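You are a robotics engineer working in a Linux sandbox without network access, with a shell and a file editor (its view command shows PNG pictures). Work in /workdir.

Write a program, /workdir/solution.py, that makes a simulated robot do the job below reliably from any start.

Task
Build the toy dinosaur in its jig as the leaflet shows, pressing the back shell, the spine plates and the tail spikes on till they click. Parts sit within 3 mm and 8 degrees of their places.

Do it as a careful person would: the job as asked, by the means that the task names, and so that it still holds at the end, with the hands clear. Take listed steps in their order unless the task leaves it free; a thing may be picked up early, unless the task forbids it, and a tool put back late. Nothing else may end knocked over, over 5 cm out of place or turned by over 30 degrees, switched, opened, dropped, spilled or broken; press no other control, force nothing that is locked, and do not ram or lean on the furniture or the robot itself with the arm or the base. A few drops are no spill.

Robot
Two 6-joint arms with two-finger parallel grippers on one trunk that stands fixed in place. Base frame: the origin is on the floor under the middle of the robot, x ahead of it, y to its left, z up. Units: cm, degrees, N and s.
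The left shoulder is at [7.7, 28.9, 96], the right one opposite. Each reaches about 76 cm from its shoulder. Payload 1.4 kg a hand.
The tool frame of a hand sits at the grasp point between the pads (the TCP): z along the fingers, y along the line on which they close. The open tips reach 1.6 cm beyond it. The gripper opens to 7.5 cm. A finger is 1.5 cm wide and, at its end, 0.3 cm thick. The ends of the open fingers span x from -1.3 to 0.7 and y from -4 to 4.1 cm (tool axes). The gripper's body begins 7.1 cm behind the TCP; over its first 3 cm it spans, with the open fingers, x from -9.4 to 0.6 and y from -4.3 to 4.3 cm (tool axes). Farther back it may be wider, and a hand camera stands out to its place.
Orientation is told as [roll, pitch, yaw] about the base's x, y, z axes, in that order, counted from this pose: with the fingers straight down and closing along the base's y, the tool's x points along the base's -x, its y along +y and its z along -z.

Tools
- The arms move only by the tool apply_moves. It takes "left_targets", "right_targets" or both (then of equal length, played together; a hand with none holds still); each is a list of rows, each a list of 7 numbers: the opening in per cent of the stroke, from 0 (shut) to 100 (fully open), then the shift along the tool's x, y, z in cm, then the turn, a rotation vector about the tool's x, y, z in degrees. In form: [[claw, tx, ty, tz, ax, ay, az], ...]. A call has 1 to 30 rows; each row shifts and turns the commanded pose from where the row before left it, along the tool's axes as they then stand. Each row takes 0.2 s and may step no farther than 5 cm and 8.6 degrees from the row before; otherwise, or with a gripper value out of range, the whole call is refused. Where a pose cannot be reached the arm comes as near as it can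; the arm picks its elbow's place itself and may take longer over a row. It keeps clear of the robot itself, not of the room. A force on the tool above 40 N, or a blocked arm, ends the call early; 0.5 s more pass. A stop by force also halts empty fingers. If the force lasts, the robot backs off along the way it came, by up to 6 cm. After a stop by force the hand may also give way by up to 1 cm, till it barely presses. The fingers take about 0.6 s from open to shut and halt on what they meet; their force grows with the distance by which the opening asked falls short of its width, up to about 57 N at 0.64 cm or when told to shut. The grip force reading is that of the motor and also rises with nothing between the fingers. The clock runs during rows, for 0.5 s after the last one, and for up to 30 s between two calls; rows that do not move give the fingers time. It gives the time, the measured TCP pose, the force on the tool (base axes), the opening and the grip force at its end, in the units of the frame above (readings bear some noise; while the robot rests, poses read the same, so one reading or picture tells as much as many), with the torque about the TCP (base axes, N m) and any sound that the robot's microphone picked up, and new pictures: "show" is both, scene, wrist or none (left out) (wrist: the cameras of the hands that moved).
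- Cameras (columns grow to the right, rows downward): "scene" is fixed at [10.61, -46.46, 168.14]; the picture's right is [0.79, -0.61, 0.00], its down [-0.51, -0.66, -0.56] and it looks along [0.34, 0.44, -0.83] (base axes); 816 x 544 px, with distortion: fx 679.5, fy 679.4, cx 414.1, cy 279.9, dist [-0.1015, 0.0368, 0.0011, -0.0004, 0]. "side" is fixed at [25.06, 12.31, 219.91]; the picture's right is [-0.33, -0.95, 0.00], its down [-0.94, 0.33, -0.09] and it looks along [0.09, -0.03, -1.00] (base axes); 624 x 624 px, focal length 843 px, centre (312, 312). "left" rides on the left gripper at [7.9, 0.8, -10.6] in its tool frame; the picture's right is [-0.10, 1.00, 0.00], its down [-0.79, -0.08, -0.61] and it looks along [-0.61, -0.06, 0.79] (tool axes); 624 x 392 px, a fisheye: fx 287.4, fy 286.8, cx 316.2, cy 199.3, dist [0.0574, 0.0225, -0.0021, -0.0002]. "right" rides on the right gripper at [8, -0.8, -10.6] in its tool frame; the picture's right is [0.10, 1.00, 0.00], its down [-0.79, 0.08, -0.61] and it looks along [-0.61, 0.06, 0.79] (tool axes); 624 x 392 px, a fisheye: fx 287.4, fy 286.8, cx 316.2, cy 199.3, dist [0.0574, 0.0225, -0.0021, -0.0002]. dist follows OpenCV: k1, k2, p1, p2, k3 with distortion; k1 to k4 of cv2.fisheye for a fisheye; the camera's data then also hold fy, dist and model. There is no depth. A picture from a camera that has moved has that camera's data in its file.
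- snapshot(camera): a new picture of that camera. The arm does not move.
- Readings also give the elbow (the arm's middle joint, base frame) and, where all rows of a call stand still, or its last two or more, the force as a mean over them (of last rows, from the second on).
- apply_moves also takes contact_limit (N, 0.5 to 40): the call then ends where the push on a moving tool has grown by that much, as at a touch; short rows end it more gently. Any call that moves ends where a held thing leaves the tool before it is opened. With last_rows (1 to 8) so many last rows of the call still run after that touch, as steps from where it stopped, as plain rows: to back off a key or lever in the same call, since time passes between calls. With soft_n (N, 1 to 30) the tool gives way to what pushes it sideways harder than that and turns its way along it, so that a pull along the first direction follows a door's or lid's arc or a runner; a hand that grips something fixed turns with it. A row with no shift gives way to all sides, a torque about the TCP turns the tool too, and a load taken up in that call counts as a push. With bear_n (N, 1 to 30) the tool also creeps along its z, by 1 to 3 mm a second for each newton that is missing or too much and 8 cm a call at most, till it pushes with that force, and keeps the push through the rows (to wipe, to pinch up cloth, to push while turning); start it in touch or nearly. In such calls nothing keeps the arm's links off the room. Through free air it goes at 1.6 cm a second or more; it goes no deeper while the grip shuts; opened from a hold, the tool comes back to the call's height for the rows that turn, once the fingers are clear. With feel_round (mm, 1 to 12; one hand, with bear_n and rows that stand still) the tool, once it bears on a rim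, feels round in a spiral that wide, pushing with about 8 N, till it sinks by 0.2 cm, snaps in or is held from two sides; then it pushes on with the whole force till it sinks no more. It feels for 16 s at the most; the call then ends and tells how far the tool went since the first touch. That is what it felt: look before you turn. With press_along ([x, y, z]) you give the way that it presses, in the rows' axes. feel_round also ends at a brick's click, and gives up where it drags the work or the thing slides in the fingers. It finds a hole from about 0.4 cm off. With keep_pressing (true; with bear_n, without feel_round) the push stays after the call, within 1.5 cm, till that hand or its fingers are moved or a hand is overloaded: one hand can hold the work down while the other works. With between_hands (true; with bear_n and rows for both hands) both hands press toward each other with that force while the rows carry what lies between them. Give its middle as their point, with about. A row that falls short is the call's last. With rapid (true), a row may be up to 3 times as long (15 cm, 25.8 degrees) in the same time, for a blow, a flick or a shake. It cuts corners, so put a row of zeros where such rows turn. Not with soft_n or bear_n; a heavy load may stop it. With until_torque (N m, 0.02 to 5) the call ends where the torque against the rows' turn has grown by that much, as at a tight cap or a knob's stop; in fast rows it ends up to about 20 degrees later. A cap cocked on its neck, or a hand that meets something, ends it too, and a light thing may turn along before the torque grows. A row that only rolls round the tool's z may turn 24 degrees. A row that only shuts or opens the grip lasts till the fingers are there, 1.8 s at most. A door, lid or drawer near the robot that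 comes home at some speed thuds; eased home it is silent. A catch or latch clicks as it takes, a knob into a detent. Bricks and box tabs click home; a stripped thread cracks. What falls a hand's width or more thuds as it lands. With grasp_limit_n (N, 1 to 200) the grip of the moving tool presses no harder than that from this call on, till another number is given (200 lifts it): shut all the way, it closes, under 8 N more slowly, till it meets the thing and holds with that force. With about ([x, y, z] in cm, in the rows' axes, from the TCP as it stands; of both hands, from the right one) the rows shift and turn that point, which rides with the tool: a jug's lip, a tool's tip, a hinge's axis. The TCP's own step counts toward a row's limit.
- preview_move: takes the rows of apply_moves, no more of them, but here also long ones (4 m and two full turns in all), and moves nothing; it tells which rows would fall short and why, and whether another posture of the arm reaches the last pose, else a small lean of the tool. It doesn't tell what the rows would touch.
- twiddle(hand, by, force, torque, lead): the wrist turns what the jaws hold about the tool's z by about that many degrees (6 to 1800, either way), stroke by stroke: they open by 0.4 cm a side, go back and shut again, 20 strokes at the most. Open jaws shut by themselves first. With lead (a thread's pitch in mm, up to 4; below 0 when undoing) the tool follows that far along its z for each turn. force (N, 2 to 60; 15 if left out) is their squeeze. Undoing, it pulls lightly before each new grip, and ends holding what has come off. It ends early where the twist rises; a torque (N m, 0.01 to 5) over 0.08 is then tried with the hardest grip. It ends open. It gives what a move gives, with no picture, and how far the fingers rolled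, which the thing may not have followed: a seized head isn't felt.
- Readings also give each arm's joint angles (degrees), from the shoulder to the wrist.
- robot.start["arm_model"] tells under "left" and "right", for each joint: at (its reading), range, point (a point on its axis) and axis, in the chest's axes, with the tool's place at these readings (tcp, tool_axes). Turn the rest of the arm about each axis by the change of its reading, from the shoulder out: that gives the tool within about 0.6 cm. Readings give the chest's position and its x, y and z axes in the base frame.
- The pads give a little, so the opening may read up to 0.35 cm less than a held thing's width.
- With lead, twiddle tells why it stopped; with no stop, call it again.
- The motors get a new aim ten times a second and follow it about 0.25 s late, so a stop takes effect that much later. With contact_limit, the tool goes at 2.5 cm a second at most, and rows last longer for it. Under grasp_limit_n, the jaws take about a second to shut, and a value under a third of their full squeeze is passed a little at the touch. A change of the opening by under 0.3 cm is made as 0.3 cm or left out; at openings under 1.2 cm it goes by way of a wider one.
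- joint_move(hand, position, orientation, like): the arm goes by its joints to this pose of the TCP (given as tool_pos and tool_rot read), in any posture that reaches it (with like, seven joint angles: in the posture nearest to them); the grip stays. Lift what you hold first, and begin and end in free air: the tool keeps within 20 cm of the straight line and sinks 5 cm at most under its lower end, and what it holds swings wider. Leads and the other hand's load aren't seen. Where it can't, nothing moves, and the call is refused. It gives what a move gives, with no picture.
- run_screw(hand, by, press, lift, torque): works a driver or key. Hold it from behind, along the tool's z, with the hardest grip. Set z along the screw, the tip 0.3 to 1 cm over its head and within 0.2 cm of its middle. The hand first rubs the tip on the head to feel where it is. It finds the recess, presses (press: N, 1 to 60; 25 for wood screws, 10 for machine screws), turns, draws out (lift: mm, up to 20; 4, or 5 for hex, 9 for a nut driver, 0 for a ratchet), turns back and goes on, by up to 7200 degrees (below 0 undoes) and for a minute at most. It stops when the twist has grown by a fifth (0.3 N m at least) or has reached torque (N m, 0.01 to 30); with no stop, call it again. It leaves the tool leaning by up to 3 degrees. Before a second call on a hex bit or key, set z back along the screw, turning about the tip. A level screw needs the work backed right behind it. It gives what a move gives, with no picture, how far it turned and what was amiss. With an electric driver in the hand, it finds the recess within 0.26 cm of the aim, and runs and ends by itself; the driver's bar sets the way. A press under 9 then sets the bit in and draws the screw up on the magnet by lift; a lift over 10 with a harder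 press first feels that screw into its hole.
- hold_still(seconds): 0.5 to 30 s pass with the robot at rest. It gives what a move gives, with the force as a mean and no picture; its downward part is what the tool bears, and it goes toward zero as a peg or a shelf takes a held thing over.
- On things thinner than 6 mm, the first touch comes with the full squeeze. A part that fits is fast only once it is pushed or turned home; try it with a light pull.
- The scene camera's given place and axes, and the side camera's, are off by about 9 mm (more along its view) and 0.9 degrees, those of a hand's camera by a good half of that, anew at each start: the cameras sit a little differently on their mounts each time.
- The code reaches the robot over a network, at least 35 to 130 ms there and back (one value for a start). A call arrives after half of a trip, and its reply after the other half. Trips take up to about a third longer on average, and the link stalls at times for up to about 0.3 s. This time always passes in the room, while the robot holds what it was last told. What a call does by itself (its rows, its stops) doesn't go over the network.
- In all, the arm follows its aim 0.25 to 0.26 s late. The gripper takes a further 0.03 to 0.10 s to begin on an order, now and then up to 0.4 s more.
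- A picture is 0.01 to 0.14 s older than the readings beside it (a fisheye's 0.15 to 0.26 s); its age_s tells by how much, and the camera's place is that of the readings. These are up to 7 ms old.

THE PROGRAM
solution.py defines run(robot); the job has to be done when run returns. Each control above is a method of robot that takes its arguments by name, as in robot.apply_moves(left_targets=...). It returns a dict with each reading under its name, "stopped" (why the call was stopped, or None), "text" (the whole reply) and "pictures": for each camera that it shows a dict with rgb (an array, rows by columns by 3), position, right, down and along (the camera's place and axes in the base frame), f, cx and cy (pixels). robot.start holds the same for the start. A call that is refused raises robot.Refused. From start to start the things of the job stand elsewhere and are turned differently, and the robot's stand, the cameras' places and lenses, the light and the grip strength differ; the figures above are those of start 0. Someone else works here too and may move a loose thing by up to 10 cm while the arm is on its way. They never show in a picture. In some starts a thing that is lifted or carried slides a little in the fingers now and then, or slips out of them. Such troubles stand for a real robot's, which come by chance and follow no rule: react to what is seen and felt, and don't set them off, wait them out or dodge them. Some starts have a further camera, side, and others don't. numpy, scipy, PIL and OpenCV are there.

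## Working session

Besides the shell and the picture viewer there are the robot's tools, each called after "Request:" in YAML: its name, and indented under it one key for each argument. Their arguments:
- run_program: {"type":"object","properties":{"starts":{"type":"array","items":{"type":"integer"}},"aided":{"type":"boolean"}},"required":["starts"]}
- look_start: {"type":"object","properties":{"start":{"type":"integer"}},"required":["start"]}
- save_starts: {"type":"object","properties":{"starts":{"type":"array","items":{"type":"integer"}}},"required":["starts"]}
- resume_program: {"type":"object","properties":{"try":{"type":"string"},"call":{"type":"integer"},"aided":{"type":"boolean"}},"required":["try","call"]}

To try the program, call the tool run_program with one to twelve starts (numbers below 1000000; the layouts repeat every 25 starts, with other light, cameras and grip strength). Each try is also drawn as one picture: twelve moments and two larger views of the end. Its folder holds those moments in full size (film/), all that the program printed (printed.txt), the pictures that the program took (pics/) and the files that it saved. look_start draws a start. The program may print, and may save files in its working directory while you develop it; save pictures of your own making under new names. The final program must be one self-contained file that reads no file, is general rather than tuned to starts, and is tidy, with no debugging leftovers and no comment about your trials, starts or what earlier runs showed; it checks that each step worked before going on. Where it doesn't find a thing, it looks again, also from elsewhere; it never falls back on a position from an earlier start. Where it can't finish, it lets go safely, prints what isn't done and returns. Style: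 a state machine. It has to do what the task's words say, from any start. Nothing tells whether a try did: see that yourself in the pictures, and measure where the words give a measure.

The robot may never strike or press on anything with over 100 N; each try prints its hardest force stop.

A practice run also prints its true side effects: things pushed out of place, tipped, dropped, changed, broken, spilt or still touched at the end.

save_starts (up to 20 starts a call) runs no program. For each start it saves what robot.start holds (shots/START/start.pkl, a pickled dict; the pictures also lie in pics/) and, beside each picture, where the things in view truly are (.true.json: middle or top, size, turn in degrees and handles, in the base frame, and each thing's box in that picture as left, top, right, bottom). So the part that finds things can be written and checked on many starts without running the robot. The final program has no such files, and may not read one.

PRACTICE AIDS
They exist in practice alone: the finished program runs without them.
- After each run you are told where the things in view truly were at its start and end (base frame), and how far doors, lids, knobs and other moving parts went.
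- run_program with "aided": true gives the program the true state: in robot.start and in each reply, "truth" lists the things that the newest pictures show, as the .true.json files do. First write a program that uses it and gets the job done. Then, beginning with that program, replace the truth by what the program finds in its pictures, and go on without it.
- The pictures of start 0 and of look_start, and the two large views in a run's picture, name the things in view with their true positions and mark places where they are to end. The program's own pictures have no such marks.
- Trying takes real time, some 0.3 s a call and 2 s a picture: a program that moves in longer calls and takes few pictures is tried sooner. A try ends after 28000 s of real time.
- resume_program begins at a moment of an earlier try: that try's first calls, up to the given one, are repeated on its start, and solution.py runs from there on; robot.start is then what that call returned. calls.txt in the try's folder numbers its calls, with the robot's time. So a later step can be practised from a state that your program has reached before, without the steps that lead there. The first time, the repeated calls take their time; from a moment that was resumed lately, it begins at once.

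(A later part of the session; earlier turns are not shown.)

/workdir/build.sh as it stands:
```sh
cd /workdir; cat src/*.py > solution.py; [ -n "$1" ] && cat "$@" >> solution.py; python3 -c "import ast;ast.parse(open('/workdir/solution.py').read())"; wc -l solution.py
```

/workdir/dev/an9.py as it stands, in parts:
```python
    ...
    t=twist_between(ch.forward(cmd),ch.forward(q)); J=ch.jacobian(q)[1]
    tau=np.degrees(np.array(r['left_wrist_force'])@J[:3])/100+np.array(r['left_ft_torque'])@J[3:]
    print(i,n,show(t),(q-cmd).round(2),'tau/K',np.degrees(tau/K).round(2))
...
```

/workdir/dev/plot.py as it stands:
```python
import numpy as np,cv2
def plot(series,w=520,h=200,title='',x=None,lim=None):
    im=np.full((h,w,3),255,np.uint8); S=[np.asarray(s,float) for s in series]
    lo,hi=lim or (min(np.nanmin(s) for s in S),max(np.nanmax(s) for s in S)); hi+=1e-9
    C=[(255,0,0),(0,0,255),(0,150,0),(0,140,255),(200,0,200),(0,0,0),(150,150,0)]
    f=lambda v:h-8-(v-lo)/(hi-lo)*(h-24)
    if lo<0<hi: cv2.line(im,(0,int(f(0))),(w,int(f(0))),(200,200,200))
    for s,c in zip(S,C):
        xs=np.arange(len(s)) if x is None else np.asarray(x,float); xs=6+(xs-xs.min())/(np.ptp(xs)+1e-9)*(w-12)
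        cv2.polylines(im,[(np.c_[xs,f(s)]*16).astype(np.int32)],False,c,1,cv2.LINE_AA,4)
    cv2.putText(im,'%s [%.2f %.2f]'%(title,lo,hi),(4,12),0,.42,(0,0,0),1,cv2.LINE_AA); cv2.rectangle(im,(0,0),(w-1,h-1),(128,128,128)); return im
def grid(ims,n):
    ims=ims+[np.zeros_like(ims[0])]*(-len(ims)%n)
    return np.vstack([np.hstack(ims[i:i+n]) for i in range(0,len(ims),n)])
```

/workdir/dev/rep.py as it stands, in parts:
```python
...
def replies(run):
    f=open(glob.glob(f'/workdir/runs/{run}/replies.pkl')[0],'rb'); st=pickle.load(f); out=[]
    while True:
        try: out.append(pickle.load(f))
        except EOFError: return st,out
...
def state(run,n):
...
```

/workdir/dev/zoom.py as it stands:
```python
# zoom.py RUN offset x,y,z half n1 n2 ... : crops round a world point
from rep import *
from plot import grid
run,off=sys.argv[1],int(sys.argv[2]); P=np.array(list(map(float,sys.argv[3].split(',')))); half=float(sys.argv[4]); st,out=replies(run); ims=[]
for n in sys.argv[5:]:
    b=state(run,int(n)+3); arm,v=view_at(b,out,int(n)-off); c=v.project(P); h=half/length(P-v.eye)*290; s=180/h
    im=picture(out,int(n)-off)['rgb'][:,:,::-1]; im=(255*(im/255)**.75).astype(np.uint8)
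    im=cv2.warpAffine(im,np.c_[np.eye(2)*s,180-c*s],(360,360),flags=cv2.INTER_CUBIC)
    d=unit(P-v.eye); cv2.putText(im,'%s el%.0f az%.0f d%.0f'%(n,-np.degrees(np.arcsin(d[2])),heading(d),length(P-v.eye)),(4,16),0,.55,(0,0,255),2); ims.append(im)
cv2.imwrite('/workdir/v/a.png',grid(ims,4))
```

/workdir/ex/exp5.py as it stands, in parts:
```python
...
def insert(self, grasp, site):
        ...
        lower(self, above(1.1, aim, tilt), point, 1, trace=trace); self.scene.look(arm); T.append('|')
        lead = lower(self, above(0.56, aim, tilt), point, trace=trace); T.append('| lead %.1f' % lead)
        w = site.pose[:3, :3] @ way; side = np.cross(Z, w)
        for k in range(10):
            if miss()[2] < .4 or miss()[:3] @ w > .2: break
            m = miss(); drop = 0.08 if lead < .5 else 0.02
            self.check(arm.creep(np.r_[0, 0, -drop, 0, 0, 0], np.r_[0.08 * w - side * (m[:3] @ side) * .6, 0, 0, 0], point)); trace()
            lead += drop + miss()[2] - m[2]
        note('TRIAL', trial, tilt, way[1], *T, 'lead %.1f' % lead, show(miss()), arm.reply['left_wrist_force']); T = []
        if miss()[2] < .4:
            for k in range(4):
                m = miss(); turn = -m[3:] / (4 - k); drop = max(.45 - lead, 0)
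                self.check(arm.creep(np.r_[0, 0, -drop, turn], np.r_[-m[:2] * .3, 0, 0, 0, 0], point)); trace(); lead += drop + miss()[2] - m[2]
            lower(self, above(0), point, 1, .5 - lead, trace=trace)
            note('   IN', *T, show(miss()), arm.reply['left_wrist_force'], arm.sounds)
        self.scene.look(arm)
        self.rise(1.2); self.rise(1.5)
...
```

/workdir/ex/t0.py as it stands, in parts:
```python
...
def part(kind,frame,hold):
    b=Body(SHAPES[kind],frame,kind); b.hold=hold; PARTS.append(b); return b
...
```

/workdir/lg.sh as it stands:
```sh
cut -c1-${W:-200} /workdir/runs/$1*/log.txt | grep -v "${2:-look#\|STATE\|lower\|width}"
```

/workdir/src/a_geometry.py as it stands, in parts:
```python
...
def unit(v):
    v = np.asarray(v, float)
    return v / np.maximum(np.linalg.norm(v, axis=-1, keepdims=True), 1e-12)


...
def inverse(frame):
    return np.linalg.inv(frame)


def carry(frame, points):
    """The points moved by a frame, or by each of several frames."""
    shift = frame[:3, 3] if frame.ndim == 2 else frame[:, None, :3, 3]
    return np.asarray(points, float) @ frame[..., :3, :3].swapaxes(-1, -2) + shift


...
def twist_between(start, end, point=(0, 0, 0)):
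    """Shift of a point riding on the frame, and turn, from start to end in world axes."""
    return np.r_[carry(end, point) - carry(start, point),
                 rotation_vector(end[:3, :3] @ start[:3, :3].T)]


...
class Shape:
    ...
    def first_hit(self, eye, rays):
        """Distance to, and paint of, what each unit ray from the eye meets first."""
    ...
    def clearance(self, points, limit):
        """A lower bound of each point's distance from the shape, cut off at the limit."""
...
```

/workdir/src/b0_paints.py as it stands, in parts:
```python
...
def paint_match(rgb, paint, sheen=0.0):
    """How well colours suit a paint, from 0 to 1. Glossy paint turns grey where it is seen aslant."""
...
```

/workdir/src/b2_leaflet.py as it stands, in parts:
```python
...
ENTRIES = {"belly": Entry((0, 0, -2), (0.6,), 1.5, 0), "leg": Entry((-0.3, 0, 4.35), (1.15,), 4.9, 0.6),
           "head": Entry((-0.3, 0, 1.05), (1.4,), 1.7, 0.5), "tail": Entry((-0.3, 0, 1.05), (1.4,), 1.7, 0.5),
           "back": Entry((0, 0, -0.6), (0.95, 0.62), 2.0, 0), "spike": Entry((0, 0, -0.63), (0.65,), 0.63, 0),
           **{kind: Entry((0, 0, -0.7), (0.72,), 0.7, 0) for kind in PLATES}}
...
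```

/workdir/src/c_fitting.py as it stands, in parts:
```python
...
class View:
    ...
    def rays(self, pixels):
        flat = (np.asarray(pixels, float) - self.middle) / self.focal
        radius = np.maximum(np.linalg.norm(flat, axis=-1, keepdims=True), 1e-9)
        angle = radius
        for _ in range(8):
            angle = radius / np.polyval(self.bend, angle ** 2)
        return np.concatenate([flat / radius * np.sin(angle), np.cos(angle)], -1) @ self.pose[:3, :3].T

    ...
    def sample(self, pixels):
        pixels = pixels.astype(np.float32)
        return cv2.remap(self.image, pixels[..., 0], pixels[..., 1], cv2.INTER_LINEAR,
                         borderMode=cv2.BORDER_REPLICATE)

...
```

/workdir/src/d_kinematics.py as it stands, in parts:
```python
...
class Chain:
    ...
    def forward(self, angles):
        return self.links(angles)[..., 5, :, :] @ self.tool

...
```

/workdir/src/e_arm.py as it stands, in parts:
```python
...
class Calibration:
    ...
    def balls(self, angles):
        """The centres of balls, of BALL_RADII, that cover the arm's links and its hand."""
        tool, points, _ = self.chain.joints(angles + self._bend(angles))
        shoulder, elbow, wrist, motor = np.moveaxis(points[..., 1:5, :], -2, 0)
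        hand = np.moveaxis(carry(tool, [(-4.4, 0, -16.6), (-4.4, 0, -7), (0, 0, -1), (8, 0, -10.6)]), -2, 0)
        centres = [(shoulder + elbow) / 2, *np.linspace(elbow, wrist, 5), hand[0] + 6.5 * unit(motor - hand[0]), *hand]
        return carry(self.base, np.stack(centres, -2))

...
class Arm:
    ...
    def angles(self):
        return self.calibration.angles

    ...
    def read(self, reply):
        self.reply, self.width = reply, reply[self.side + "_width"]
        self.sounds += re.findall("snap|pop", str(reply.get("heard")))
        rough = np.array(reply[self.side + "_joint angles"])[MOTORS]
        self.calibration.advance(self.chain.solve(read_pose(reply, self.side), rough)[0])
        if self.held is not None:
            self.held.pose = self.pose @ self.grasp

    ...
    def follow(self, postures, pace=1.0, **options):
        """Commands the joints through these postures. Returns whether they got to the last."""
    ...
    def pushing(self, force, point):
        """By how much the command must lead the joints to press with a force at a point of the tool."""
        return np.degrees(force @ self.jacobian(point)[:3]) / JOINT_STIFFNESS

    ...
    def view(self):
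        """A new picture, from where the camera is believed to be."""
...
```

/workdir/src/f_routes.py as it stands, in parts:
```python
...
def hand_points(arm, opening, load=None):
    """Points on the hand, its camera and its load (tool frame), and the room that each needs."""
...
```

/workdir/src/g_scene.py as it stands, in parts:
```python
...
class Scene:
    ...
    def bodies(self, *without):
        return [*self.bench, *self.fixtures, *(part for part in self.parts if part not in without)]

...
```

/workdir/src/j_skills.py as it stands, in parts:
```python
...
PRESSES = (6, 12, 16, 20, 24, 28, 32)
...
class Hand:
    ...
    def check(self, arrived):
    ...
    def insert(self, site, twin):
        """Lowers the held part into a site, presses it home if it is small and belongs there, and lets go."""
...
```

```bash
cd /workdir && W=260 bash lg.sh 026
```

```text
564 591s PLAN tail spike right cost 8.3 from [-17.1 -34.9   0.6] to None [-11.  -19.2   0.6]  [[0.0, -1.0, 0.0], [1.0, 0.0, 0.0], [-1.28, 0.0, 0.82]]
577 612s   at grasp [-0.6 0.1 -0.3|-0.1 -0.1 -0.0]
579 614s   grasp [-0.6 -0.1 -0.2|-0.1 0.1 -0.2] glimpse [-0.4 0.1 0.5|0.0 2.4 -0.3]
584 621s   held 0.71 [-0.5 0.2 0.5|-0.0 -0.3 -0.0] w 1.08
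591 626s   down [-0.7 -0.3 0.2|-0.5 -0.5 0.2]
597 631s PLAN tail spike right cost 3.6 from [-10.6 -20.1   0.6] to tail spike [0. 0. 0.]  [[0.0, 1.0, 0.0], [0.87, 0.0, -0.5], [-1.11, 0.0, 1.46]]
628 664s   at grasp [1.0 0.3 0.4|0.5 1.3 0.0]
630 666s   grasp [-1.1 0.0 0.2|-0.8 -1.4 0.9] glimpse [0.1 -0.0 -0.3|0.0 -2.7 0.2]
635 674s   held 0.78 [-0.4 -0.0 0.4|0.4 -0.2 -0.5] w 1.03
639 688s   EXAMINE 2 0.65 [-0.5 -0.3 0.2|0.9 1.5 -0.9] [0.65 0.65 0.65 0.66 0.63 0.65]
661 706s   enter -12,-0,69 -6,5,35 -5,5,20 -6,3,12 -3,2,11 4,5,2 | 6,3,35 9,2,26 7,1,22 11,-2,22 9,-1,21 2,-7,17 1,-8,15 -6,-7,-2 > 9 [1.7 1.3 0.9|0.6 -0.2 -0.0] [-0.34 -0.17 -0.59]
663 708s   ! apply_moves None snap 
663 708s   press 12 [-2.6 -1.8 -4.6|-0.6 0.8 0.2] [-1.0, -1.9, 14.3] ['snap']
674 718s PLAN tail spike right cost 9.3 from [ 14.8 -37.6   0.6] to None [-10.5 -25.    0.6]  [[0.0, 1.0, 0.0], [0.92, 0.0, 0.38], [-1.18, 0.0, 0.33]]
684 732s   at grasp [-1.2 0.4 0.4|-0.1 0.7 -0.1]
686 734s   grasp [-1.0 -0.0 0.1|-0.2 -0.3 0.6] glimpse [0.1 -0.0 -0.3|-0.0 0.1 -0.0]
691 742s   held 0.67 [0.1 0.1 0.3|-0.2 -0.3 -0.3] w 1.06
698 748s   down [0.4 0.7 0.3|0.1 -0.2 0.1]
705 753s PLAN tail spike left cost 6.2 from [-10.5 -23.8   0.6] to tail spike [-0.  0.  0.]  [[0.0, -1.0, 0.0], [0.87, 0.0, -0.5], [-1.11, 0.0, 1.46]]
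735 791s   at grasp [0.3 -0.8 1.1|0.2 0.8 0.1]
737 793s   grasp [2.1 -0.2 0.2|0.7 0.2 1.9] glimpse [-0.1 -0.0 -0.2|0.0 0.2 -0.0]
742 802s   held 0.73 [-0.3 -0.2 0.4|-0.4 -0.9 -0.7] w 1.06
746 813s   EXAMINE 2 0.69 [0.4 0.3 -1.2|-0.7 -0.2 -0.9] [0.69 0.7  0.69 0.69 0.68 0.69]
772 835s   enter -3,-10,50 -3,-8,27 3,-10,24 5,-16,24 2,-1,-3 | -1,-4,40 -3,2,22 5,-13,22 2,-8,22 2,-2,14 2,-2,15 1,-0,10 1,0,9 -0,4,2 > 63 [1.2 0.4 2.8|0.9 -2.0 0.1] [-0.26  0.25 -1.03]
778 842s   ! apply_moves stopped in row 2 (left hand): the arm was blocked (hand on something outside); the commanded pose is now the measured one None 
778 842s MISHAP stopped in row 2 (left hand): the arm was blocked (hand on something outside); the commanded pose is now the measured one
783 846s REPLAN cost 9.1 to None [-10.5 -17.    0.6]
785 855s   held 0.55 [-0.2 0.1 0.1|-0.1 2.8 -0.1] w 1.06
794 862s   down [-0.3 0.3 0.3|-0.1 0.2 -0.0]
800 868s PLAN tail spike left cost 6.5 from [-10.4 -15.9   0.6] to tail spike [0. 0. 0.]  [[0.0, -1.0, 0.0], [0.87, 0.0, -0.5], [-1.11, 0.0, 1.46]]
803 876s GONE small plate [  5.   -30.76   1.79]
803 876s MISHAP something has been moved
812 892s found [] missing ['small plate']
815 896s found [] missing []
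815 896s PLAN tail spike left cost 6.4 from [-10.5 -15.9   0.6] to tail spike [0. 0. 0.]  [[0.0, -1.0, 0.0], [0.87, 0.0, -0.5], [-1.11, 0.0, 1.46]]
851 936s   at grasp [0.8 -0.7 0.7|-0.2 -0.2 0.0]
853 938s   grasp [1.8 -0.2 0.0|0.1 0.4 0.1] glimpse [0.2 0.1 -0.5|-0.0 0.3 -0.0]
858 947s   held 0.76 [-0.4 -0.2 0.4|-0.0 -0.9 -0.0] w 1.06
862 958s   EXAMINE 2 0.66 [0.3 -0.1 -1.0|-0.2 -0.1 0.1] [0.66 0.66 0.65 0.66 0.66 0.66]
881 974s   enter -4,8,58 4,-9,52 1,-4,33 2,-5,14 3,2,0 | 0,2,36 -2,6,22 -2,5,23 1,0,2 > 27 [0.4 -0.6 2.7|-1.0 -1.5 -0.1] [-0.1   0.11 -0.61]
887 980s   ! apply_moves stopped in row 2 (left hand): the arm was blocked (hand on something outside); the commanded pose is now the measured one None 
887 980s MISHAP stopped in row 2 (left hand): the arm was blocked (hand on something outside); the commanded pose is now the measured one
891 984s REPLAN cost 5.3 to tail spike [ 0. -0.  0.]
893 990s   held 0.77 [-0.5 -0.1 0.5|0.1 -0.0 0.1] w 1.06
897 1001s   EXAMINE 2 0.61 [0.0 0.1 -0.7|-0.1 0.3 -0.1] [0.62 0.62 0.61 0.62 0.62 0.62]
926 1026s   enter 10,6,84 8,7,36 5,-2,16 5,-2,17 2,4,-6 | 5,6,24 6,3,24 7,-0,23 6,1,22 5,0,19 5,0,18 5,3,14 0,7,8 0,6,8 0,6,7 6,-20,3 > 47 [3.7 -3.7 3.9|-1.5 -3.3 0.1] [-0.53  0.2  -1.08]
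932 1033s   ! apply_moves stopped in row 2 (left hand): the arm was blocked; the commanded pose is now the measured one None 
932 1033s MISHAP stopped in row 2 (left hand): the arm was blocked; the commanded pose is now the measured one
936 1036s REPLAN cost 51.1 to None [-10.8  -0.9   0.8]
938 1046s   held 0.62 [-0.2 0.0 0.5|0.1 -0.2 0.2] w 1.06
945 1052s   down [-0.2 0.8 -1.3|-0.3 -0.3 0.1]
```

```bash
cd /workdir && cat > dev/dbg6.py <<'E'
from rep import *
st,out=replies('026_start26')
for n in (778,887,932):
    b=state('026_start26',n-1); arm=[a for a in b.arms if a.side=='left'][0]
    for k in range(n-7,n+1):
        r=out[k-565][2]; arm.read(r); print(k,np.round(r['left_wrist_force'],1),r['left_ft_torque'],arm.angles.round(1),carry(arm.pose,[0,0,1.6]).round(2),r['left_width'])
    pts,needs=hand_points(arm,1.1); W=carry(arm.pose,pts)
    for body in b.scene.bodies(arm.held):
        c=body.shape.clearance(carry(inverse(body.pose),W),3)
        if c.min()<2: print('  ',body.name,c.min().round(2),pts[c.argmin()].round(1))
    print('lowest',W[np.argmin(W[:,2])].round(1),pts[np.argmin(W[:,2])].round(1),arm.calibration.balls(arm.angles).round(0).tolist())
print(out[778-565][2]['text'][:600])
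E
python3 dev/dbg6.py; ls runs/026_start26/film
```

```text
771 [-3.1  4.3  5.3] [0.02, 0.11, 0.03] [  66.4   59.9   90.6   16.5  150.9 -107.3] [ -0.35 -14.71   6.26] 1.06
772 [-1.7  4.6  3.4] [-0.03, 0.16, -0.03] [  66.5   60.    90.6   16.2  151.2 -107.4] [ -0.35 -14.71   6.27] 1.06
773 [-0.5  4.   9.1] [0.01, 0.06, -0.01] [  66.6   60.4   90.2   16.6  151.  -107. ] [ -0.45 -14.78   6.03] 1.06
774 [-2.5  3.7 16.1] [-0.09, 0.03, -0.07] [  66.6   60.7   89.9   17.1  150.8 -106.7] [ -0.49 -14.77   5.85] 1.06
775 [-1.3  2.2 18.1] [0.03, -0.05, -0.01] [  66.7   60.8   89.7   17.5  150.6 -106.6] [ -0.56 -14.81   5.74] 1.06
776 [-0.4 -0.2 22.2] [0.05, 0.05, -0.1] [  66.7   60.9   90.    17.4  150.5 -106.4] [ -0.63 -14.65   5.53] 1.06
777 [-1.4 -2.  24.3] [0.05, -0.16, 0.02] [  66.6   60.6   91.1   15.7  150.2 -106.8] [ -0.69 -14.55   5.36] 1.06
778 [-0.8  0.5  2.2] [-0.03, -0.01, 0.02] [  66.7   60.4   91.4   15.   153.5 -106.7] [ -0.55 -14.27   6.44] 1.06
   jig 0.78 [-2.   0.6 -0.3]
   mat 1.49 [-9.4 -4.4 -6.9]
   tail 0.22 [-1.  1.  1.]
   spike 0.49 [0.4 0.9 1.6]
lowest [-13.  -13.5   1.5] [-9.4 -4.4 -6.9] [[-30.0, 8.0, 30.0], [-26.0, -3.0, 36.0], [-24.0, -7.0, 31.0], [-22.0, -10.0, 27.0], [-21.0, -14.0, 22.0], [-19.0, -18.0, 17.0], [-16.0, -25.0, 12.0], [-18.0, -19.0, 10.0], [-10.0, -17.0, 6.0], [-3.0, -15.0, 7.0], [-8.0, -16.0, 19.0]]
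880 [-0.9  3.9  2.5] [0.03, 0.06, -0.02] [  66.5   57.6   94.3   12.6  148.9 -109.2] [ -0.65 -14.68   6.38] 1.06
881 [-0.9  3.4  3.2] [0.05, 0.06, 0.01] [  66.5   57.6   94.3   12.6  148.9 -109.2] [ -0.65 -14.68   6.38] 1.06
882 [-0.6  2.8  8.5] [0.06, -0.02, -0.01] [  66.6   57.9   94.    12.9  148.4 -109.1] [ -0.74 -14.74   6.12] 1.06
883 [-1.   3.2 14.5] [0.04, 0.02, -0.05] [  66.6   58.2   93.6   13.6  148.3 -108.9] [ -0.76 -14.71   5.93] 1.06
884 [-1.2  1.5 16.4] [0.03, -0.18, 0.07] [  66.5   58.5   93.4   13.8  148.4 -108.8] [ -0.76 -14.67   5.8 ] 1.06
885 [-1.1  3.  22.4] [0.01, -0.03, -0.04] [  66.6   58.6   93.3   14.1  148.3 -109. ] [ -0.78 -14.67   5.69] 1.06
886 [-2.3  3.6 26.1] [-0.02, -0.14, -0.03] [  66.5   58.8   93.1   14.5  148.1 -108.8] [ -0.8  -14.65   5.56] 1.06
887 [-0.6 -0.1  3. ] [-0.03, -0.01, 0.06] [  66.5   58.5   93.7   13.7  151.2 -108.7] [ -0.67 -14.27   6.5 ] 1.06
   jig 0.93 [-2.   1.2 -0.3]
   mat 2.0 [-9.4  4.4 -6.9]
   tail 0.42 [-0.7  1.   1.3]
   spike 0.62 [0.4 0.9 1.6]
lowest [-10.9 -21.6   2. ] [-9.4  4.4 -6.9] [[-30.0, 8.0, 30.0], [-26.0, -2.0, 37.0], [-24.0, -6.0, 32.0], [-22.0, -10.0, 27.0], [-21.0, -14.0, 23.0], [-19.0, -17.0, 18.0], [-16.0, -25.0, 12.0], [-18.0, -19.0, 11.0], [-10.0, -17.0, 6.0], [-3.0, -15.0, 8.0], [-8.0, -16.0, 19.0]]
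925 [-0.8  3.7  3.8] [0.0, 0.1, -0.03] [  65.1   53.9   92.7   20.2  140.4 -108.9] [ -0.6  -15.11   6.71] 1.06
926 [-1.4  3.1  3.5] [0.04, 0.06, -0.04] [  65.2   54.1   92.6   20.2  140.7 -108.8] [ -0.58 -15.09   6.68] 1.06
927 [-1.1 -0.2  9.3] [0.05, 0.02, 0.02] [  65.1   54.2   92.7   19.9  140.3 -109. ] [ -0.58 -15.08   6.46] 1.06
928 [-0.6  2.  15.3] [0.05, -0.02, -0.01] [  65.1   54.3   92.9   19.8  140.2 -109. ] [ -0.64 -15.     6.29] 1.06
929 [-1.4  1.9 19. ] [-0.01, -0.1, -0.05] [  65.1   54.4   92.9   20.   140.  -109. ] [ -0.68 -14.97   6.18] 1.06
930 [-1.5  2.3 22. ] [0.0, -0.16, -0.01] [  65.2   54.6   92.6   20.6  139.9 -108.9] [ -0.71 -14.95   6.09] 1.06
931 [-0.6  3.5 26.8] [-0.01, -0.1, -0.08] [  65.3   55.2   92.    22.1  139.8 -108.6] [ -0.83 -14.72   5.68] 1.06
932 [-0.3  1.3  2.1] [-0.07, -0.06, 0.06] [  65.3   54.8   92.5   21.1  142.8 -108.5] [ -0.51 -14.48   6.72] 1.06
   jig 1.45 [-2.4  1.4 -0.9]
   tail 0.67 [-1.  1.  1.]
   spike 0.51 [0.4 0.9 1.6]
lowest [-11.4 -21.8   3.9] [-9.4  4.4 -6.9] [[-30.0, 9.0, 31.0], [-26.0, -1.0, 38.0], [-24.0, -5.0, 34.0], [-22.0, -9.0, 30.0], [-20.0, -13.0, 25.0], [-18.0, -18.0, 21.0], [-15.0, -25.0, 15.0], [-17.0, -19.0, 14.0], [-10.0, -17.0, 8.0], [-3.0, -15.0, 8.0], [-5.0, -16.0, 20.0]]
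time: 842.0
left_tool_pos: [39.42, -5.2, 79.79]
left_tool_rot: [-4.3, 64.2, -167.9]
left_wrist_force: [-0.8, 0.5, 2.2]
left_ft_torque: [-0.03, -0.01, 0.02]
left_width: 1.06
left_grasp_force: 52.5
left_joint angles: [66.7, 60.5, 0.0, 91.3, 15.2, 153.6, -106.6]
left_elbow: [15.9, 7.1, 108.99]
right_tool_pos: [28.84, -43.12, 101.58]
right_tool_rot: [0.1, -22.1, -29.6]
right_wrist_force: [-0.1, 0.3, 0.0]
right_ft_torque: [0.01, -0.02, -0.01]
right_width: 2.06
right_grasp_force: 0.1
right_joint angles: [-29.9, -12.2, 0.0, 107.6, 62.5, 89.8, -0.4]
right_elbow: [2.92, -28.18, 121.79]
left joints allo
00_590s.png
01_622s.png
02_654s.png
03_689s.png
04_726s.png
05_770s.png
06_856s.png
07_904s.png
08_952s.png
09_1002s.png
10_1055s.png
11_1062s.png
```

View /workdir/runs/026_start26/film.png

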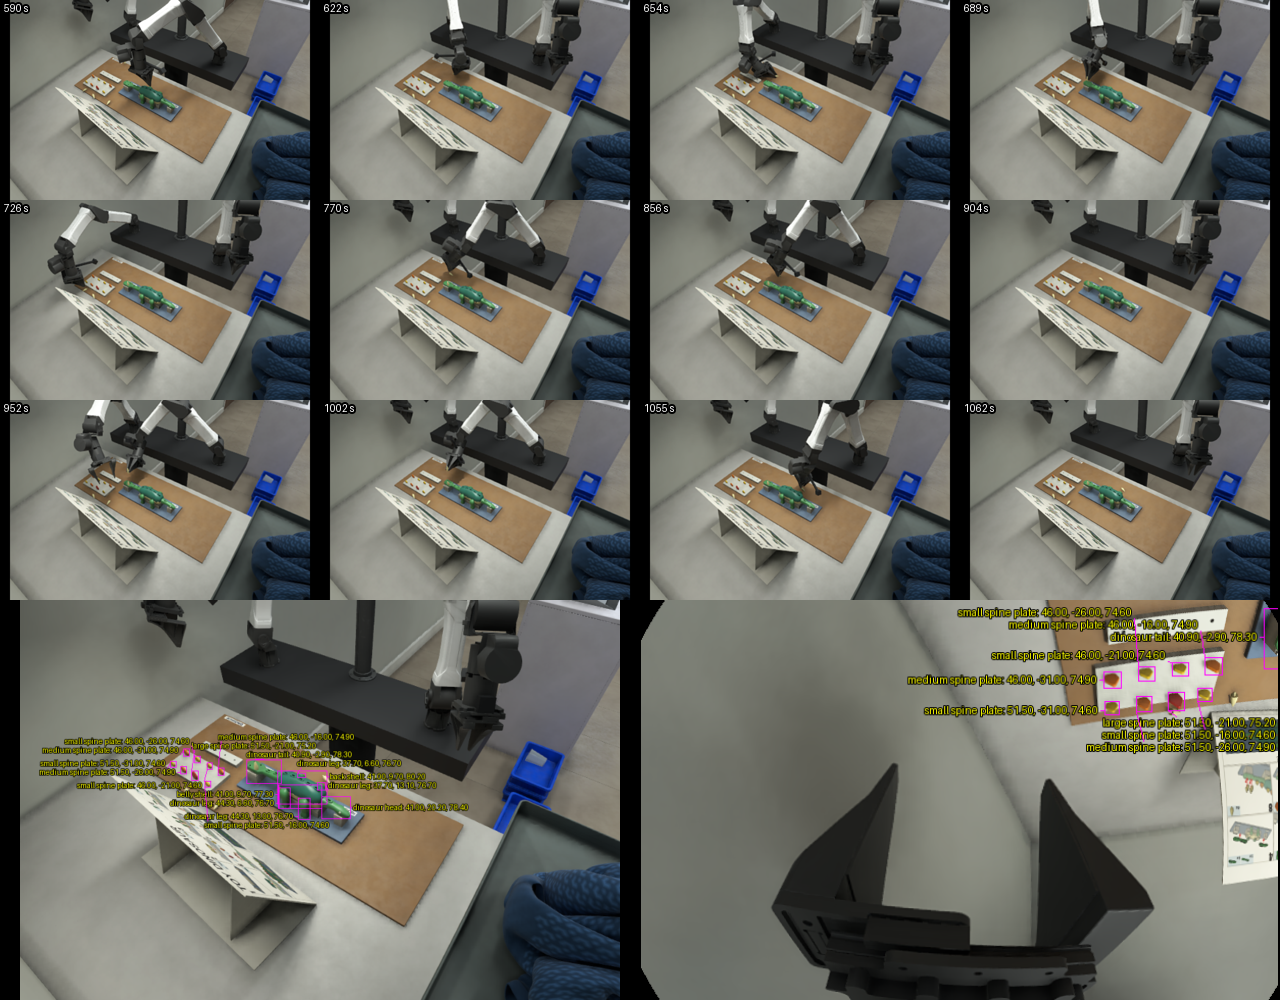

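```bash
cd /workdir && cat > dev/dbg6.py <<'E'
from rep import *
st,out=replies('026_start26')
for n in (778,887,932):
    b=state('026_start26',n-1); arm=[a for a in b.arms if a.side=='left'][0]
    arm.read(out[n-1-565][2]); p=carry(arm.grasp,ENTRIES['spike'].key)
    for F in (24,28):
        d=arm.pushing(-Z*F,p); print(n,F,d.round(1),twist_between(arm.chain.forward(arm.angles),arm.chain.forward(arm.angles+d)).round(1))
E
python3 dev/dbg6.py; python3 dev/zoom.py 026_start26 564 5,-30.76,1.79 5 803 812 815
```

```text
778 24 [  0.1   7.5   3.6   5.5 -24.   -0.1] [ -5.6   4.5 -13.    5.5  28.5  -1.9]
778 28 [  0.1   8.8   4.2   6.4 -28.   -0.1] [ -6.9   5.5 -14.8   6.3  33.3  -1.5]
887 24 [  0.1   7.6   3.7   6.2 -23.5  -0.2] [ -5.8   4.6 -12.8   6.6  28.4  -2.2]
887 28 [  0.1   8.8   4.3   7.3 -27.4  -0.2] [ -7.2   5.7 -14.6   7.5  33.2  -1.8]
932 24 [  0.1   7.6   3.9   5.9 -22.1  -0.2] [ -6.6   4.8 -12.1   6.5  27.4  -1. ]
932 28 [  0.1   8.9   4.6   6.9 -25.8  -0.3] [ -8.1   5.9 -13.7   7.5  32.   -0.6]
```

View /workdir/v/a.png

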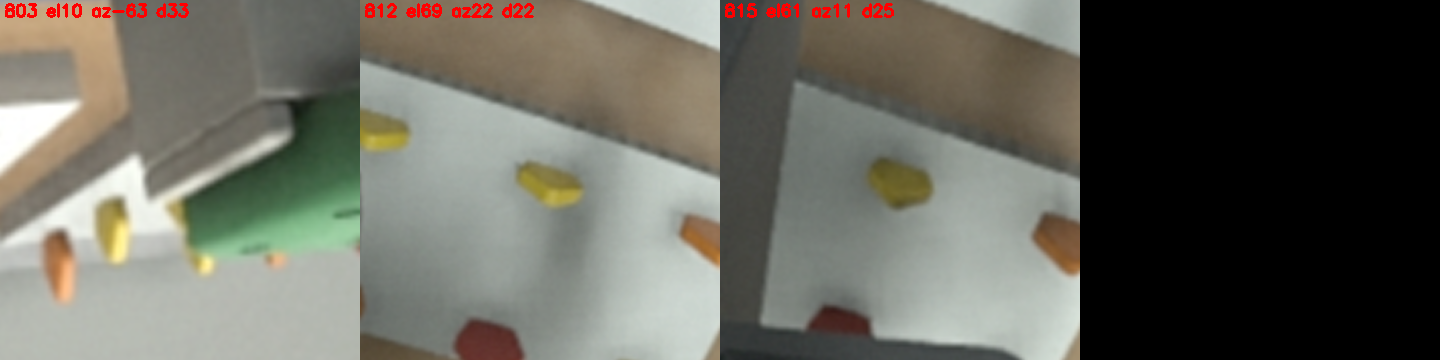

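```bash
cd /workdir && cat > dev/ed.py <<'E'
def sub(f,a,b,n=1):
    f='/workdir/src/'+[x for x in __import__('os').listdir('/workdir/src') if x.startswith(f)][0]
    s=open(f).read(); assert s.count(a)>=1,(f,a); open(f,'w').write(s.replace(a,b) if n==0 else s.replace(a,b,n))
E
python3 - <<'E'
import sys; sys.path.insert(0,'/workdir/dev')
from ed import sub
sub('g','''        if len(pixels) < 60:
            return False
        pixels = pixels[::len(pixels) // 200 + 1]
        pixels = pixels[first_hit([part, *self.bodies(part)], view.eye, view.rays(pixels))[2] == 0]
        return len(pixels) > 40 and paint_match(view.sample(pixels[None])[0], part.paint).mean() < 0.2
''','''        if len(pixels) < 60 or unit(view.eye - part.centre)[2] < 0.35:
            return False
        pixels = pixels[::len(pixels) // 200 + 1]
        free = first_hit([part, *self.bodies(part)], view.eye, view.rays(pixels))[2] == 0
        return free.mean() > 0.7 and paint_match(view.sample(pixels[None, free])[0], part.paint).mean() < 0.2
''')
sub('j','''        for force in PRESSES:
            self.check(arm.follow([resting + arm.pushing(-Z * force, point)] * 2))
''','''        for force in PRESSES[PRESSES * np.abs(arm.pushing(Z, point)).max() < MOST_LEAD]:
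            self.check(arm.follow([resting + arm.pushing(-Z * force, point)] * 2))
''')
sub('j','''PRESSES = (6, 12, 16, 20, 24, 28, 32)
''','''PRESSES = np.array([6, 12, 16, 20, 24, 28, 32])
MOST_LEAD = 21  # degrees by which the command may run ahead of a joint before the robot stops
''')
E
cat > ex/exp7.py <<'E'


LIMIT = 3200
E
bash build.sh ex/zlog.py ex/exp7.py
```

```text
2401 solution.py
```

Request:
run_program:
  starts: [26,27,28,29,30,33]

```text
start 26: the program ran to its end; ended at 1512 s after 1355 calls; force stops 0; side effects: none; picture: runs/027_start26/film.png
truly, at the start (base frame, cm): belly shell middle [32.0, 42.9, 74.1], turned 83.0 degrees; dinosaur leg middle [25.4, 45.1, 75.6], turned -37.0 degrees; dinosaur leg middle [40.0, 49.5, 74.8], turned -57.0 degrees; dinosaur leg middle [28.0, 22.4, 75.6], turned 172.0 degrees; dinosaur leg middle [54.6, 19.5, 75.6], turned -122.0 degrees; dinosaur head middle [28.9, -22.4, 74.1], turned -100.0 degrees; dinosaur tail middle [24.0, 0.7, 74.1], turned -80.0 degrees; back shell middle [59.6, 40.3, 74.2], turned 48.0 degrees; small spine plate middle [46.0, -21.0, 74.6], turned -90.0 degrees; medium spine plate middle [46.0, -31.0, 74.9], turned -90.0 degrees; large spine plate middle [51.5, -21.0, 75.2], turned -90.0 degrees; medium spine plate middle [46.0, -16.0, 74.9], turned -90.0 degrees; small spine plate middle [51.5, -16.0, 74.6], turned -90.0 degrees; medium spine plate middle [51.5, -26.0, 74.9], turned -90.0 degrees; small spine plate middle [46.0, -26.0, 74.6], turned -90.0 degrees; small spine plate middle [51.5, -31.0, 74.6], turned -90.0 degrees
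truly, at the end (base frame, cm): belly shell middle [41.0, 9.5, 77.3], turned -92.0 degrees; dinosaur leg middle [44.4, 12.7, 76.7], turned -90.0 degrees; dinosaur leg middle [44.2, 6.3, 76.7], turned -90.0 degrees; dinosaur leg middle [37.8, 12.8, 76.7], turned 90.0 degrees; dinosaur leg middle [37.6, 6.4, 76.7], turned 89.0 degrees; dinosaur head middle [41.0, 20.0, 78.1], turned -91.0 degrees; dinosaur tail middle [40.9, -3.1, 78.4], turned -89.0 degrees; back shell middle [41.0, 9.5, 80.2], turned -91.0 degrees; small spine plate middle [41.1, 14.4, 82.5], turned -91.0 degrees; medium spine plate middle [41.0, 12.0, 83.2], turned 89.0 degrees; large spine plate middle [41.0, 9.6, 83.5], turned -92.0 degrees; medium spine plate middle [46.0, -16.0, 74.9], turned -90.0 degrees; small spine plate middle [29.9, 2.5, 73.0], turned -127.0 degrees; medium spine plate middle [40.9, 7.2, 83.2], turned 88.0 degrees; small spine plate middle [40.9, 4.8, 82.5], turned -92.0 degrees; small spine plate middle [37.7, 20.7, 75.1], turned -92.0 degrees
Not done: small plate on the head, medium plate on the tail, small plate on the tail, tail spike, tail spike, tail spike, tail spike
calls 1355 pics 170 sim 1512 cpu 96 wall 2039

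start 27: the program ran to its end; ended at 1398 s after 1262 calls; force stops 1, the hardest at 40 N; side effects: none; picture: runs/027_start27/film.png
truly, at the start (base frame, cm): belly shell middle [51.5, 29.5, 74.1], turned -86.0 degrees; dinosaur leg middle [42.8, 44.5, 74.8], turned 8.0 degrees; dinosaur leg middle [38.2, 19.9, 75.6], turned -146.0 degrees; dinosaur leg middle [62.0, 8.2, 75.6], turned 126.0 degrees; dinosaur leg middle [48.1, 39.8, 75.6], turned 137.0 degrees; dinosaur head middle [42.5, -39.8, 74.1], turned -170.0 degrees; dinosaur tail middle [39.8, -8.2, 74.1], turned -87.0 degrees; back shell middle [63.3, 40.3, 74.9], turned -111.0 degrees; small spine plate middle [56.0, -26.0, 74.6], turned -90.0 degrees; medium spine plate middle [56.0, -36.0, 74.9], turned -90.0 degrees; large spine plate middle [61.5, -26.0, 75.2], turned -90.0 degrees; medium spine plate middle [56.0, -21.0, 74.9], turned -90.0 degrees; small spine plate middle [61.5, -21.0, 74.6], turned -90.0 degrees; medium spine plate middle [61.5, -31.0, 74.9], turned -90.0 degrees; small spine plate middle [56.0, -31.0, 74.6], turned -90.0 degrees; small spine plate middle [61.5, -36.0, 74.6], turned -90.0 degrees
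truly, at the end (base frame, cm): belly shell middle [47.8, 37.2, 74.6], turned 50.0 degrees; dinosaur leg middle [46.3, 40.7, 74.2], turned -40.0 degrees; dinosaur leg middle [51.9, 37.0, 75.6], turned -140.0 degrees; dinosaur leg middle [42.1, 35.8, 74.2], turned -39.0 degrees; dinosaur leg middle [48.0, 32.2, 75.6], turned -140.0 degrees; dinosaur head middle [54.2, 45.4, 75.2], turned -132.0 degrees; dinosaur tail middle [39.6, 27.6, 74.9], turned -128.0 degrees; back shell middle [46.9, 37.9, 77.3], turned 50.0 degrees; small spine plate middle [40.3, 8.6, 73.0], turned -68.0 degrees; medium spine plate middle [56.0, -36.0, 74.9], turned -90.0 degrees; large spine plate middle [61.5, -26.0, 75.2], turned -90.0 degrees; medium spine plate middle [56.0, -21.0, 74.9], turned -90.0 degrees; small spine plate middle [61.5, -21.0, 74.6], turned -90.0 degrees; medium spine plate middle [61.5, -31.0, 74.9], turned -90.0 degrees; small spine plate middle [56.0, -31.0, 74.6], turned -90.0 degrees; small spine plate middle [61.5, -36.0, 74.6], turned -90.0 degrees
Not done: small plate on the back, medium plate on the back, large plate on the back, medium plate on the back, small plate on the back, small plate on the head, medium plate on the tail, small plate on the tail, tail spike, tail spike, tail spike, tail spike
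calls 1262 pics 132 sim 1398 cpu 131 wall 1849

start 28: the program ran to its end; ended at 2515 s after 1990 calls; force stops 1, the hardest at 40 N; side effects: none; picture: runs/027_start28/film.png
truly, at the start (base frame, cm): belly shell middle [34.7, 48.7, 74.1], turned -12.0 degrees; dinosaur leg middle [19.1, 48.3, 75.6], turned 48.0 degrees; dinosaur leg middle [47.1, 30.0, 75.6], turned -151.0 degrees; dinosaur leg middle [32.4, 36.2, 75.6], turned -23.0 degrees; dinosaur leg middle [22.9, 27.4, 75.6], turned 101.0 degrees; dinosaur head middle [49.5, -5.3, 74.1], turned 87.0 degrees; dinosaur tail middle [24.8, 1.8, 74.1], turned -87.0 degrees; back shell middle [52.7, 45.4, 74.5], turned -21.0 degrees; small spine plate middle [41.0, -16.0, 74.6], turned -90.0 degrees; medium spine plate middle [41.0, -26.0, 74.9], turned -90.0 degrees; large spine plate middle [46.5, -16.0, 75.2], turned -90.0 degrees; medium spine plate middle [41.0, -11.0, 74.9], turned -90.0 degrees; small spine plate middle [46.5, -11.0, 74.6], turned -90.0 degrees; medium spine plate middle [46.5, -21.0, 74.9], turned -90.0 degrees; small spine plate middle [41.0, -21.0, 74.6], turned -90.0 degrees; small spine plate middle [46.5, -26.0, 74.6], turned -90.0 degrees
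truly, at the end (base frame, cm): belly shell middle [36.1, 14.9, 77.3], turned -89.0 degrees; dinosaur leg middle [32.8, 18.0, 76.7], turned 91.0 degrees; dinosaur leg middle [39.3, 18.0, 76.7], turned -90.0 degrees; dinosaur leg middle [32.8, 11.5, 76.7], turned 94.0 degrees; dinosaur leg middle [39.4, 11.6, 76.7], turned -93.0 degrees; dinosaur head middle [36.0, 25.2, 78.4], turned -90.0 degrees; dinosaur tail middle [36.2, 2.2, 78.3], turned -89.0 degrees; back shell middle [36.1, 14.9, 80.2], turned -89.0 degrees; small spine plate middle [36.0, 19.7, 82.5], turned -88.0 degrees; medium spine plate middle [36.1, 12.5, 83.2], turned -89.0 degrees; large spine plate middle [36.1, 14.9, 83.5], turned -89.0 degrees; medium spine plate middle [36.0, 17.3, 83.2], turned -89.0 degrees; small spine plate middle [36.0, 23.4, 80.3], turned -90.0 degrees; medium spine plate middle [36.2, 6.4, 80.5], turned 90.0 degrees; small spine plate middle [36.1, 10.1, 82.5], turned -88.0 degrees; small spine plate middle [36.1, 1.2, 79.5], turned -96.0 degrees
Not done: small plate on the tail, tail spike, tail spike, tail spike, tail spike
calls 1990 pics 280 sim 2515 cpu 157 wall 3028

start 29: the program ran to its end; ended at 1848 s after 1563 calls; force stops 0; side effects: dino tail is still touched; dino spike0 is still touched; picture: runs/027_start29/film.png
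truly, at the start (base frame, cm): belly shell middle [29.8, 60.3, 73.3], turned -175.0 degrees; dinosaur leg middle [37.7, 38.6, 75.6], turned -168.0 degrees; dinosaur leg middle [26.9, 19.7, 75.6], turned -103.0 degrees; dinosaur leg middle [27.4, 37.1, 75.6], turned 76.0 degrees; dinosaur leg middle [51.2, 30.9, 75.6], turned -7.0 degrees; dinosaur head middle [48.9, -35.0, 73.7], turned 78.0 degrees; dinosaur tail middle [53.1, 5.5, 74.1], turned -102.0 degrees; back shell middle [55.3, 44.8, 74.9], turned -121.0 degrees; small spine plate middle [46.0, -16.0, 74.6], turned -90.0 degrees; medium spine plate middle [46.0, -26.0, 74.9], turned -90.0 degrees; large spine plate middle [51.5, -16.0, 75.2], turned -90.0 degrees; medium spine plate middle [46.0, -11.0, 74.9], turned -90.0 degrees; small spine plate middle [51.5, -11.0, 74.6], turned -90.0 degrees; medium spine plate middle [51.5, -21.0, 74.9], turned -90.0 degrees; small spine plate middle [46.0, -21.0, 74.6], turned -90.0 degrees; small spine plate middle [51.5, -26.0, 74.6], turned -90.0 degrees
truly, at the end (base frame, cm): belly shell middle [41.1, 14.9, 77.3], turned -90.0 degrees; dinosaur leg middle [44.4, 18.2, 76.7], turned -89.0 degrees; dinosaur leg middle [44.4, 11.7, 76.7], turned -91.0 degrees; dinosaur leg middle [37.8, 11.7, 76.6], turned 93.0 degrees; dinosaur leg middle [37.8, 18.2, 76.7], turned 88.0 degrees; dinosaur head middle [41.2, 25.3, 78.4], turned -92.0 degrees; dinosaur tail middle [41.2, 2.2, 78.3], turned -90.0 degrees; back shell middle [41.1, 14.9, 80.2], turned 91.0 degrees; small spine plate middle [41.1, 19.7, 82.5], turned -87.0 degrees; medium spine plate middle [41.1, 12.5, 83.2], turned 91.0 degrees; large spine plate middle [41.1, 14.9, 83.5], turned -91.0 degrees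; medium spine plate middle [41.1, 17.3, 83.2], turned -89.0 degrees; small spine plate middle [41.2, 23.5, 80.3], turned -90.0 degrees; medium spine plate middle [41.2, 6.4, 80.5], turned 90.0 degrees; small spine plate middle [41.2, 10.1, 82.5], turned 91.0 degrees; small spine plate middle [41.2, 3.7, 79.8], turned 90.0 degrees
Not done: tail spike, tail spike
calls 1563 pics 191 sim 1848 cpu 111 wall 2340

start 30: the program ran to its end; ended at 618 s after 564 calls; force stops 0; side effects: dino board is still touched; picture: runs/027_start30/film.png
truly, at the start (base frame, cm): belly shell middle [46.5, 34.5, 74.1], turned -86.0 degrees; dinosaur leg middle [29.6, 33.2, 75.6], turned 78.0 degrees; dinosaur leg middle [29.9, 53.5, 74.8], turned -74.0 degrees; dinosaur leg middle [35.6, 22.8, 75.6], turned -151.0 degrees; dinosaur leg middle [60.0, 18.6, 75.6], turned -16.0 degrees; dinosaur head middle [33.1, -21.6, 74.1], turned 178.0 degrees; dinosaur tail middle [34.8, -3.2, 74.1], turned -87.0 degrees; back shell middle [62.9, 42.0, 74.5], turned 120.0 degrees; small spine plate middle [51.0, -21.0, 74.6], turned -90.0 degrees; medium spine plate middle [51.0, -31.0, 74.9], turned -90.0 degrees; large spine plate middle [56.5, -21.0, 75.2], turned -90.0 degrees; medium spine plate middle [51.0, -16.0, 74.9], turned -90.0 degrees; small spine plate middle [56.5, -16.0, 74.6], turned -90.0 degrees; medium spine plate middle [56.5, -26.0, 74.9], turned -90.0 degrees; small spine plate middle [51.0, -26.0, 74.6], turned -90.0 degrees; small spine plate middle [56.5, -31.0, 74.6], turned -90.0 degrees
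truly, at the end (base frame, cm): belly shell middle [46.0, 9.7, 77.3], turned -91.0 degrees; dinosaur leg middle [42.7, 12.9, 76.7], turned 88.0 degrees; dinosaur leg middle [49.3, 12.8, 76.7], turned -91.0 degrees; dinosaur leg middle [42.6, 6.5, 76.7], turned 92.0 degrees; dinosaur leg middle [49.2, 6.4, 76.7], turned -89.0 degrees; dinosaur head middle [46.2, 20.1, 78.4], turned -91.0 degrees; dinosaur tail middle [45.9, -2.9, 78.3], turned -91.0 degrees; back shell middle [62.8, 39.0, 74.7], turned 176.0 degrees; small spine plate middle [51.0, -21.0, 74.6], turned -90.0 degrees; medium spine plate middle [51.0, -31.0, 74.9], turned -90.0 degrees; large spine plate middle [56.5, -21.0, 75.2], turned -90.0 degrees; medium spine plate middle [51.0, -16.0, 74.9], turned -90.0 degrees; small spine plate middle [56.5, -16.0, 74.6], turned -90.0 degrees; medium spine plate middle [56.5, -26.0, 74.9], turned -90.0 degrees; small spine plate middle [51.0, -26.0, 74.6], turned -90.0 degrees; small spine plate middle [56.5, -31.0, 74.6], turned -90.0 degrees
Not done: back shell, small plate on the back, medium plate on the back, large plate on the back, medium plate on the back, small plate on the back, small plate on the head, medium plate on the tail, small plate on the tail, tail spike, tail spike, tail spike, tail spike
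calls 564 pics 73 sim 618 cpu 106 wall 857

start 33: the program ran to its end; ended at 2323 s after 2019 calls; force stops 1, the hardest at 40 N; side effects: none; picture: runs/027_start33/film.png
truly, at the start (base frame, cm): belly shell middle [44.2, 39.4, 74.1], turned 97.0 degrees; dinosaur leg middle [35.7, 31.9, 75.6], turned -112.0 degrees; dinosaur leg middle [38.0, 21.9, 75.6], turned -46.0 degrees; dinosaur leg middle [36.4, 53.0, 75.6], turned -120.0 degrees; dinosaur leg middle [44.9, 56.7, 73.1], turned -174.0 degrees; dinosaur head middle [34.6, -11.6, 74.1], turned 102.0 degrees; dinosaur tail middle [39.8, 1.8, 74.1], turned -87.0 degrees; back shell middle [69.9, 42.6, 74.2], turned -66.0 degrees; small spine plate middle [56.0, -16.0, 74.6], turned -90.0 degrees; medium spine plate middle [56.0, -26.0, 74.9], turned -90.0 degrees; large spine plate middle [61.5, -16.0, 75.2], turned -90.0 degrees; medium spine plate middle [56.0, -11.0, 74.9], turned -90.0 degrees; small spine plate middle [61.5, -11.0, 74.6], turned -90.0 degrees; medium spine plate middle [61.5, -21.0, 74.9], turned -90.0 degrees; small spine plate middle [56.0, -21.0, 74.6], turned -90.0 degrees; small spine plate middle [61.5, -26.0, 74.6], turned -90.0 degrees
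truly, at the end (base frame, cm): belly shell middle [51.1, 14.8, 77.3], turned 88.0 degrees; dinosaur leg middle [54.5, 18.0, 76.7], turned -89.0 degrees; dinosaur leg middle [47.7, 11.7, 76.7], turned 90.0 degrees; dinosaur leg middle [47.8, 18.1, 76.6], turned 91.0 degrees; dinosaur leg middle [54.3, 11.6, 76.7], turned -89.0 degrees; dinosaur head middle [51.2, 25.2, 78.4], turned -89.0 degrees; dinosaur tail middle [51.0, 2.2, 78.3], turned -89.0 degrees; back shell middle [51.1, 14.8, 80.2], turned -92.0 degrees; small spine plate middle [51.2, 19.6, 82.5], turned 88.0 degrees; medium spine plate middle [51.0, 12.4, 83.2], turned -91.0 degrees; large spine plate middle [51.1, 14.8, 83.5], turned -92.0 degrees; medium spine plate middle [51.2, 17.2, 83.2], turned -92.0 degrees; small spine plate middle [54.8, 5.3, 74.0], turned -99.0 degrees; medium spine plate middle [61.5, -21.0, 74.9], turned -90.0 degrees; small spine plate middle [50.9, 10.0, 82.5], turned -91.0 degrees; small spine plate middle [41.6, 23.2, 73.0], turned 18.0 degrees
Not done: small plate on the head, medium plate on the tail, small plate on the tail, tail spike, tail spike, tail spike, tail spike
calls 2019 pics 243 sim 2323 cpu 323 wall 3141
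```

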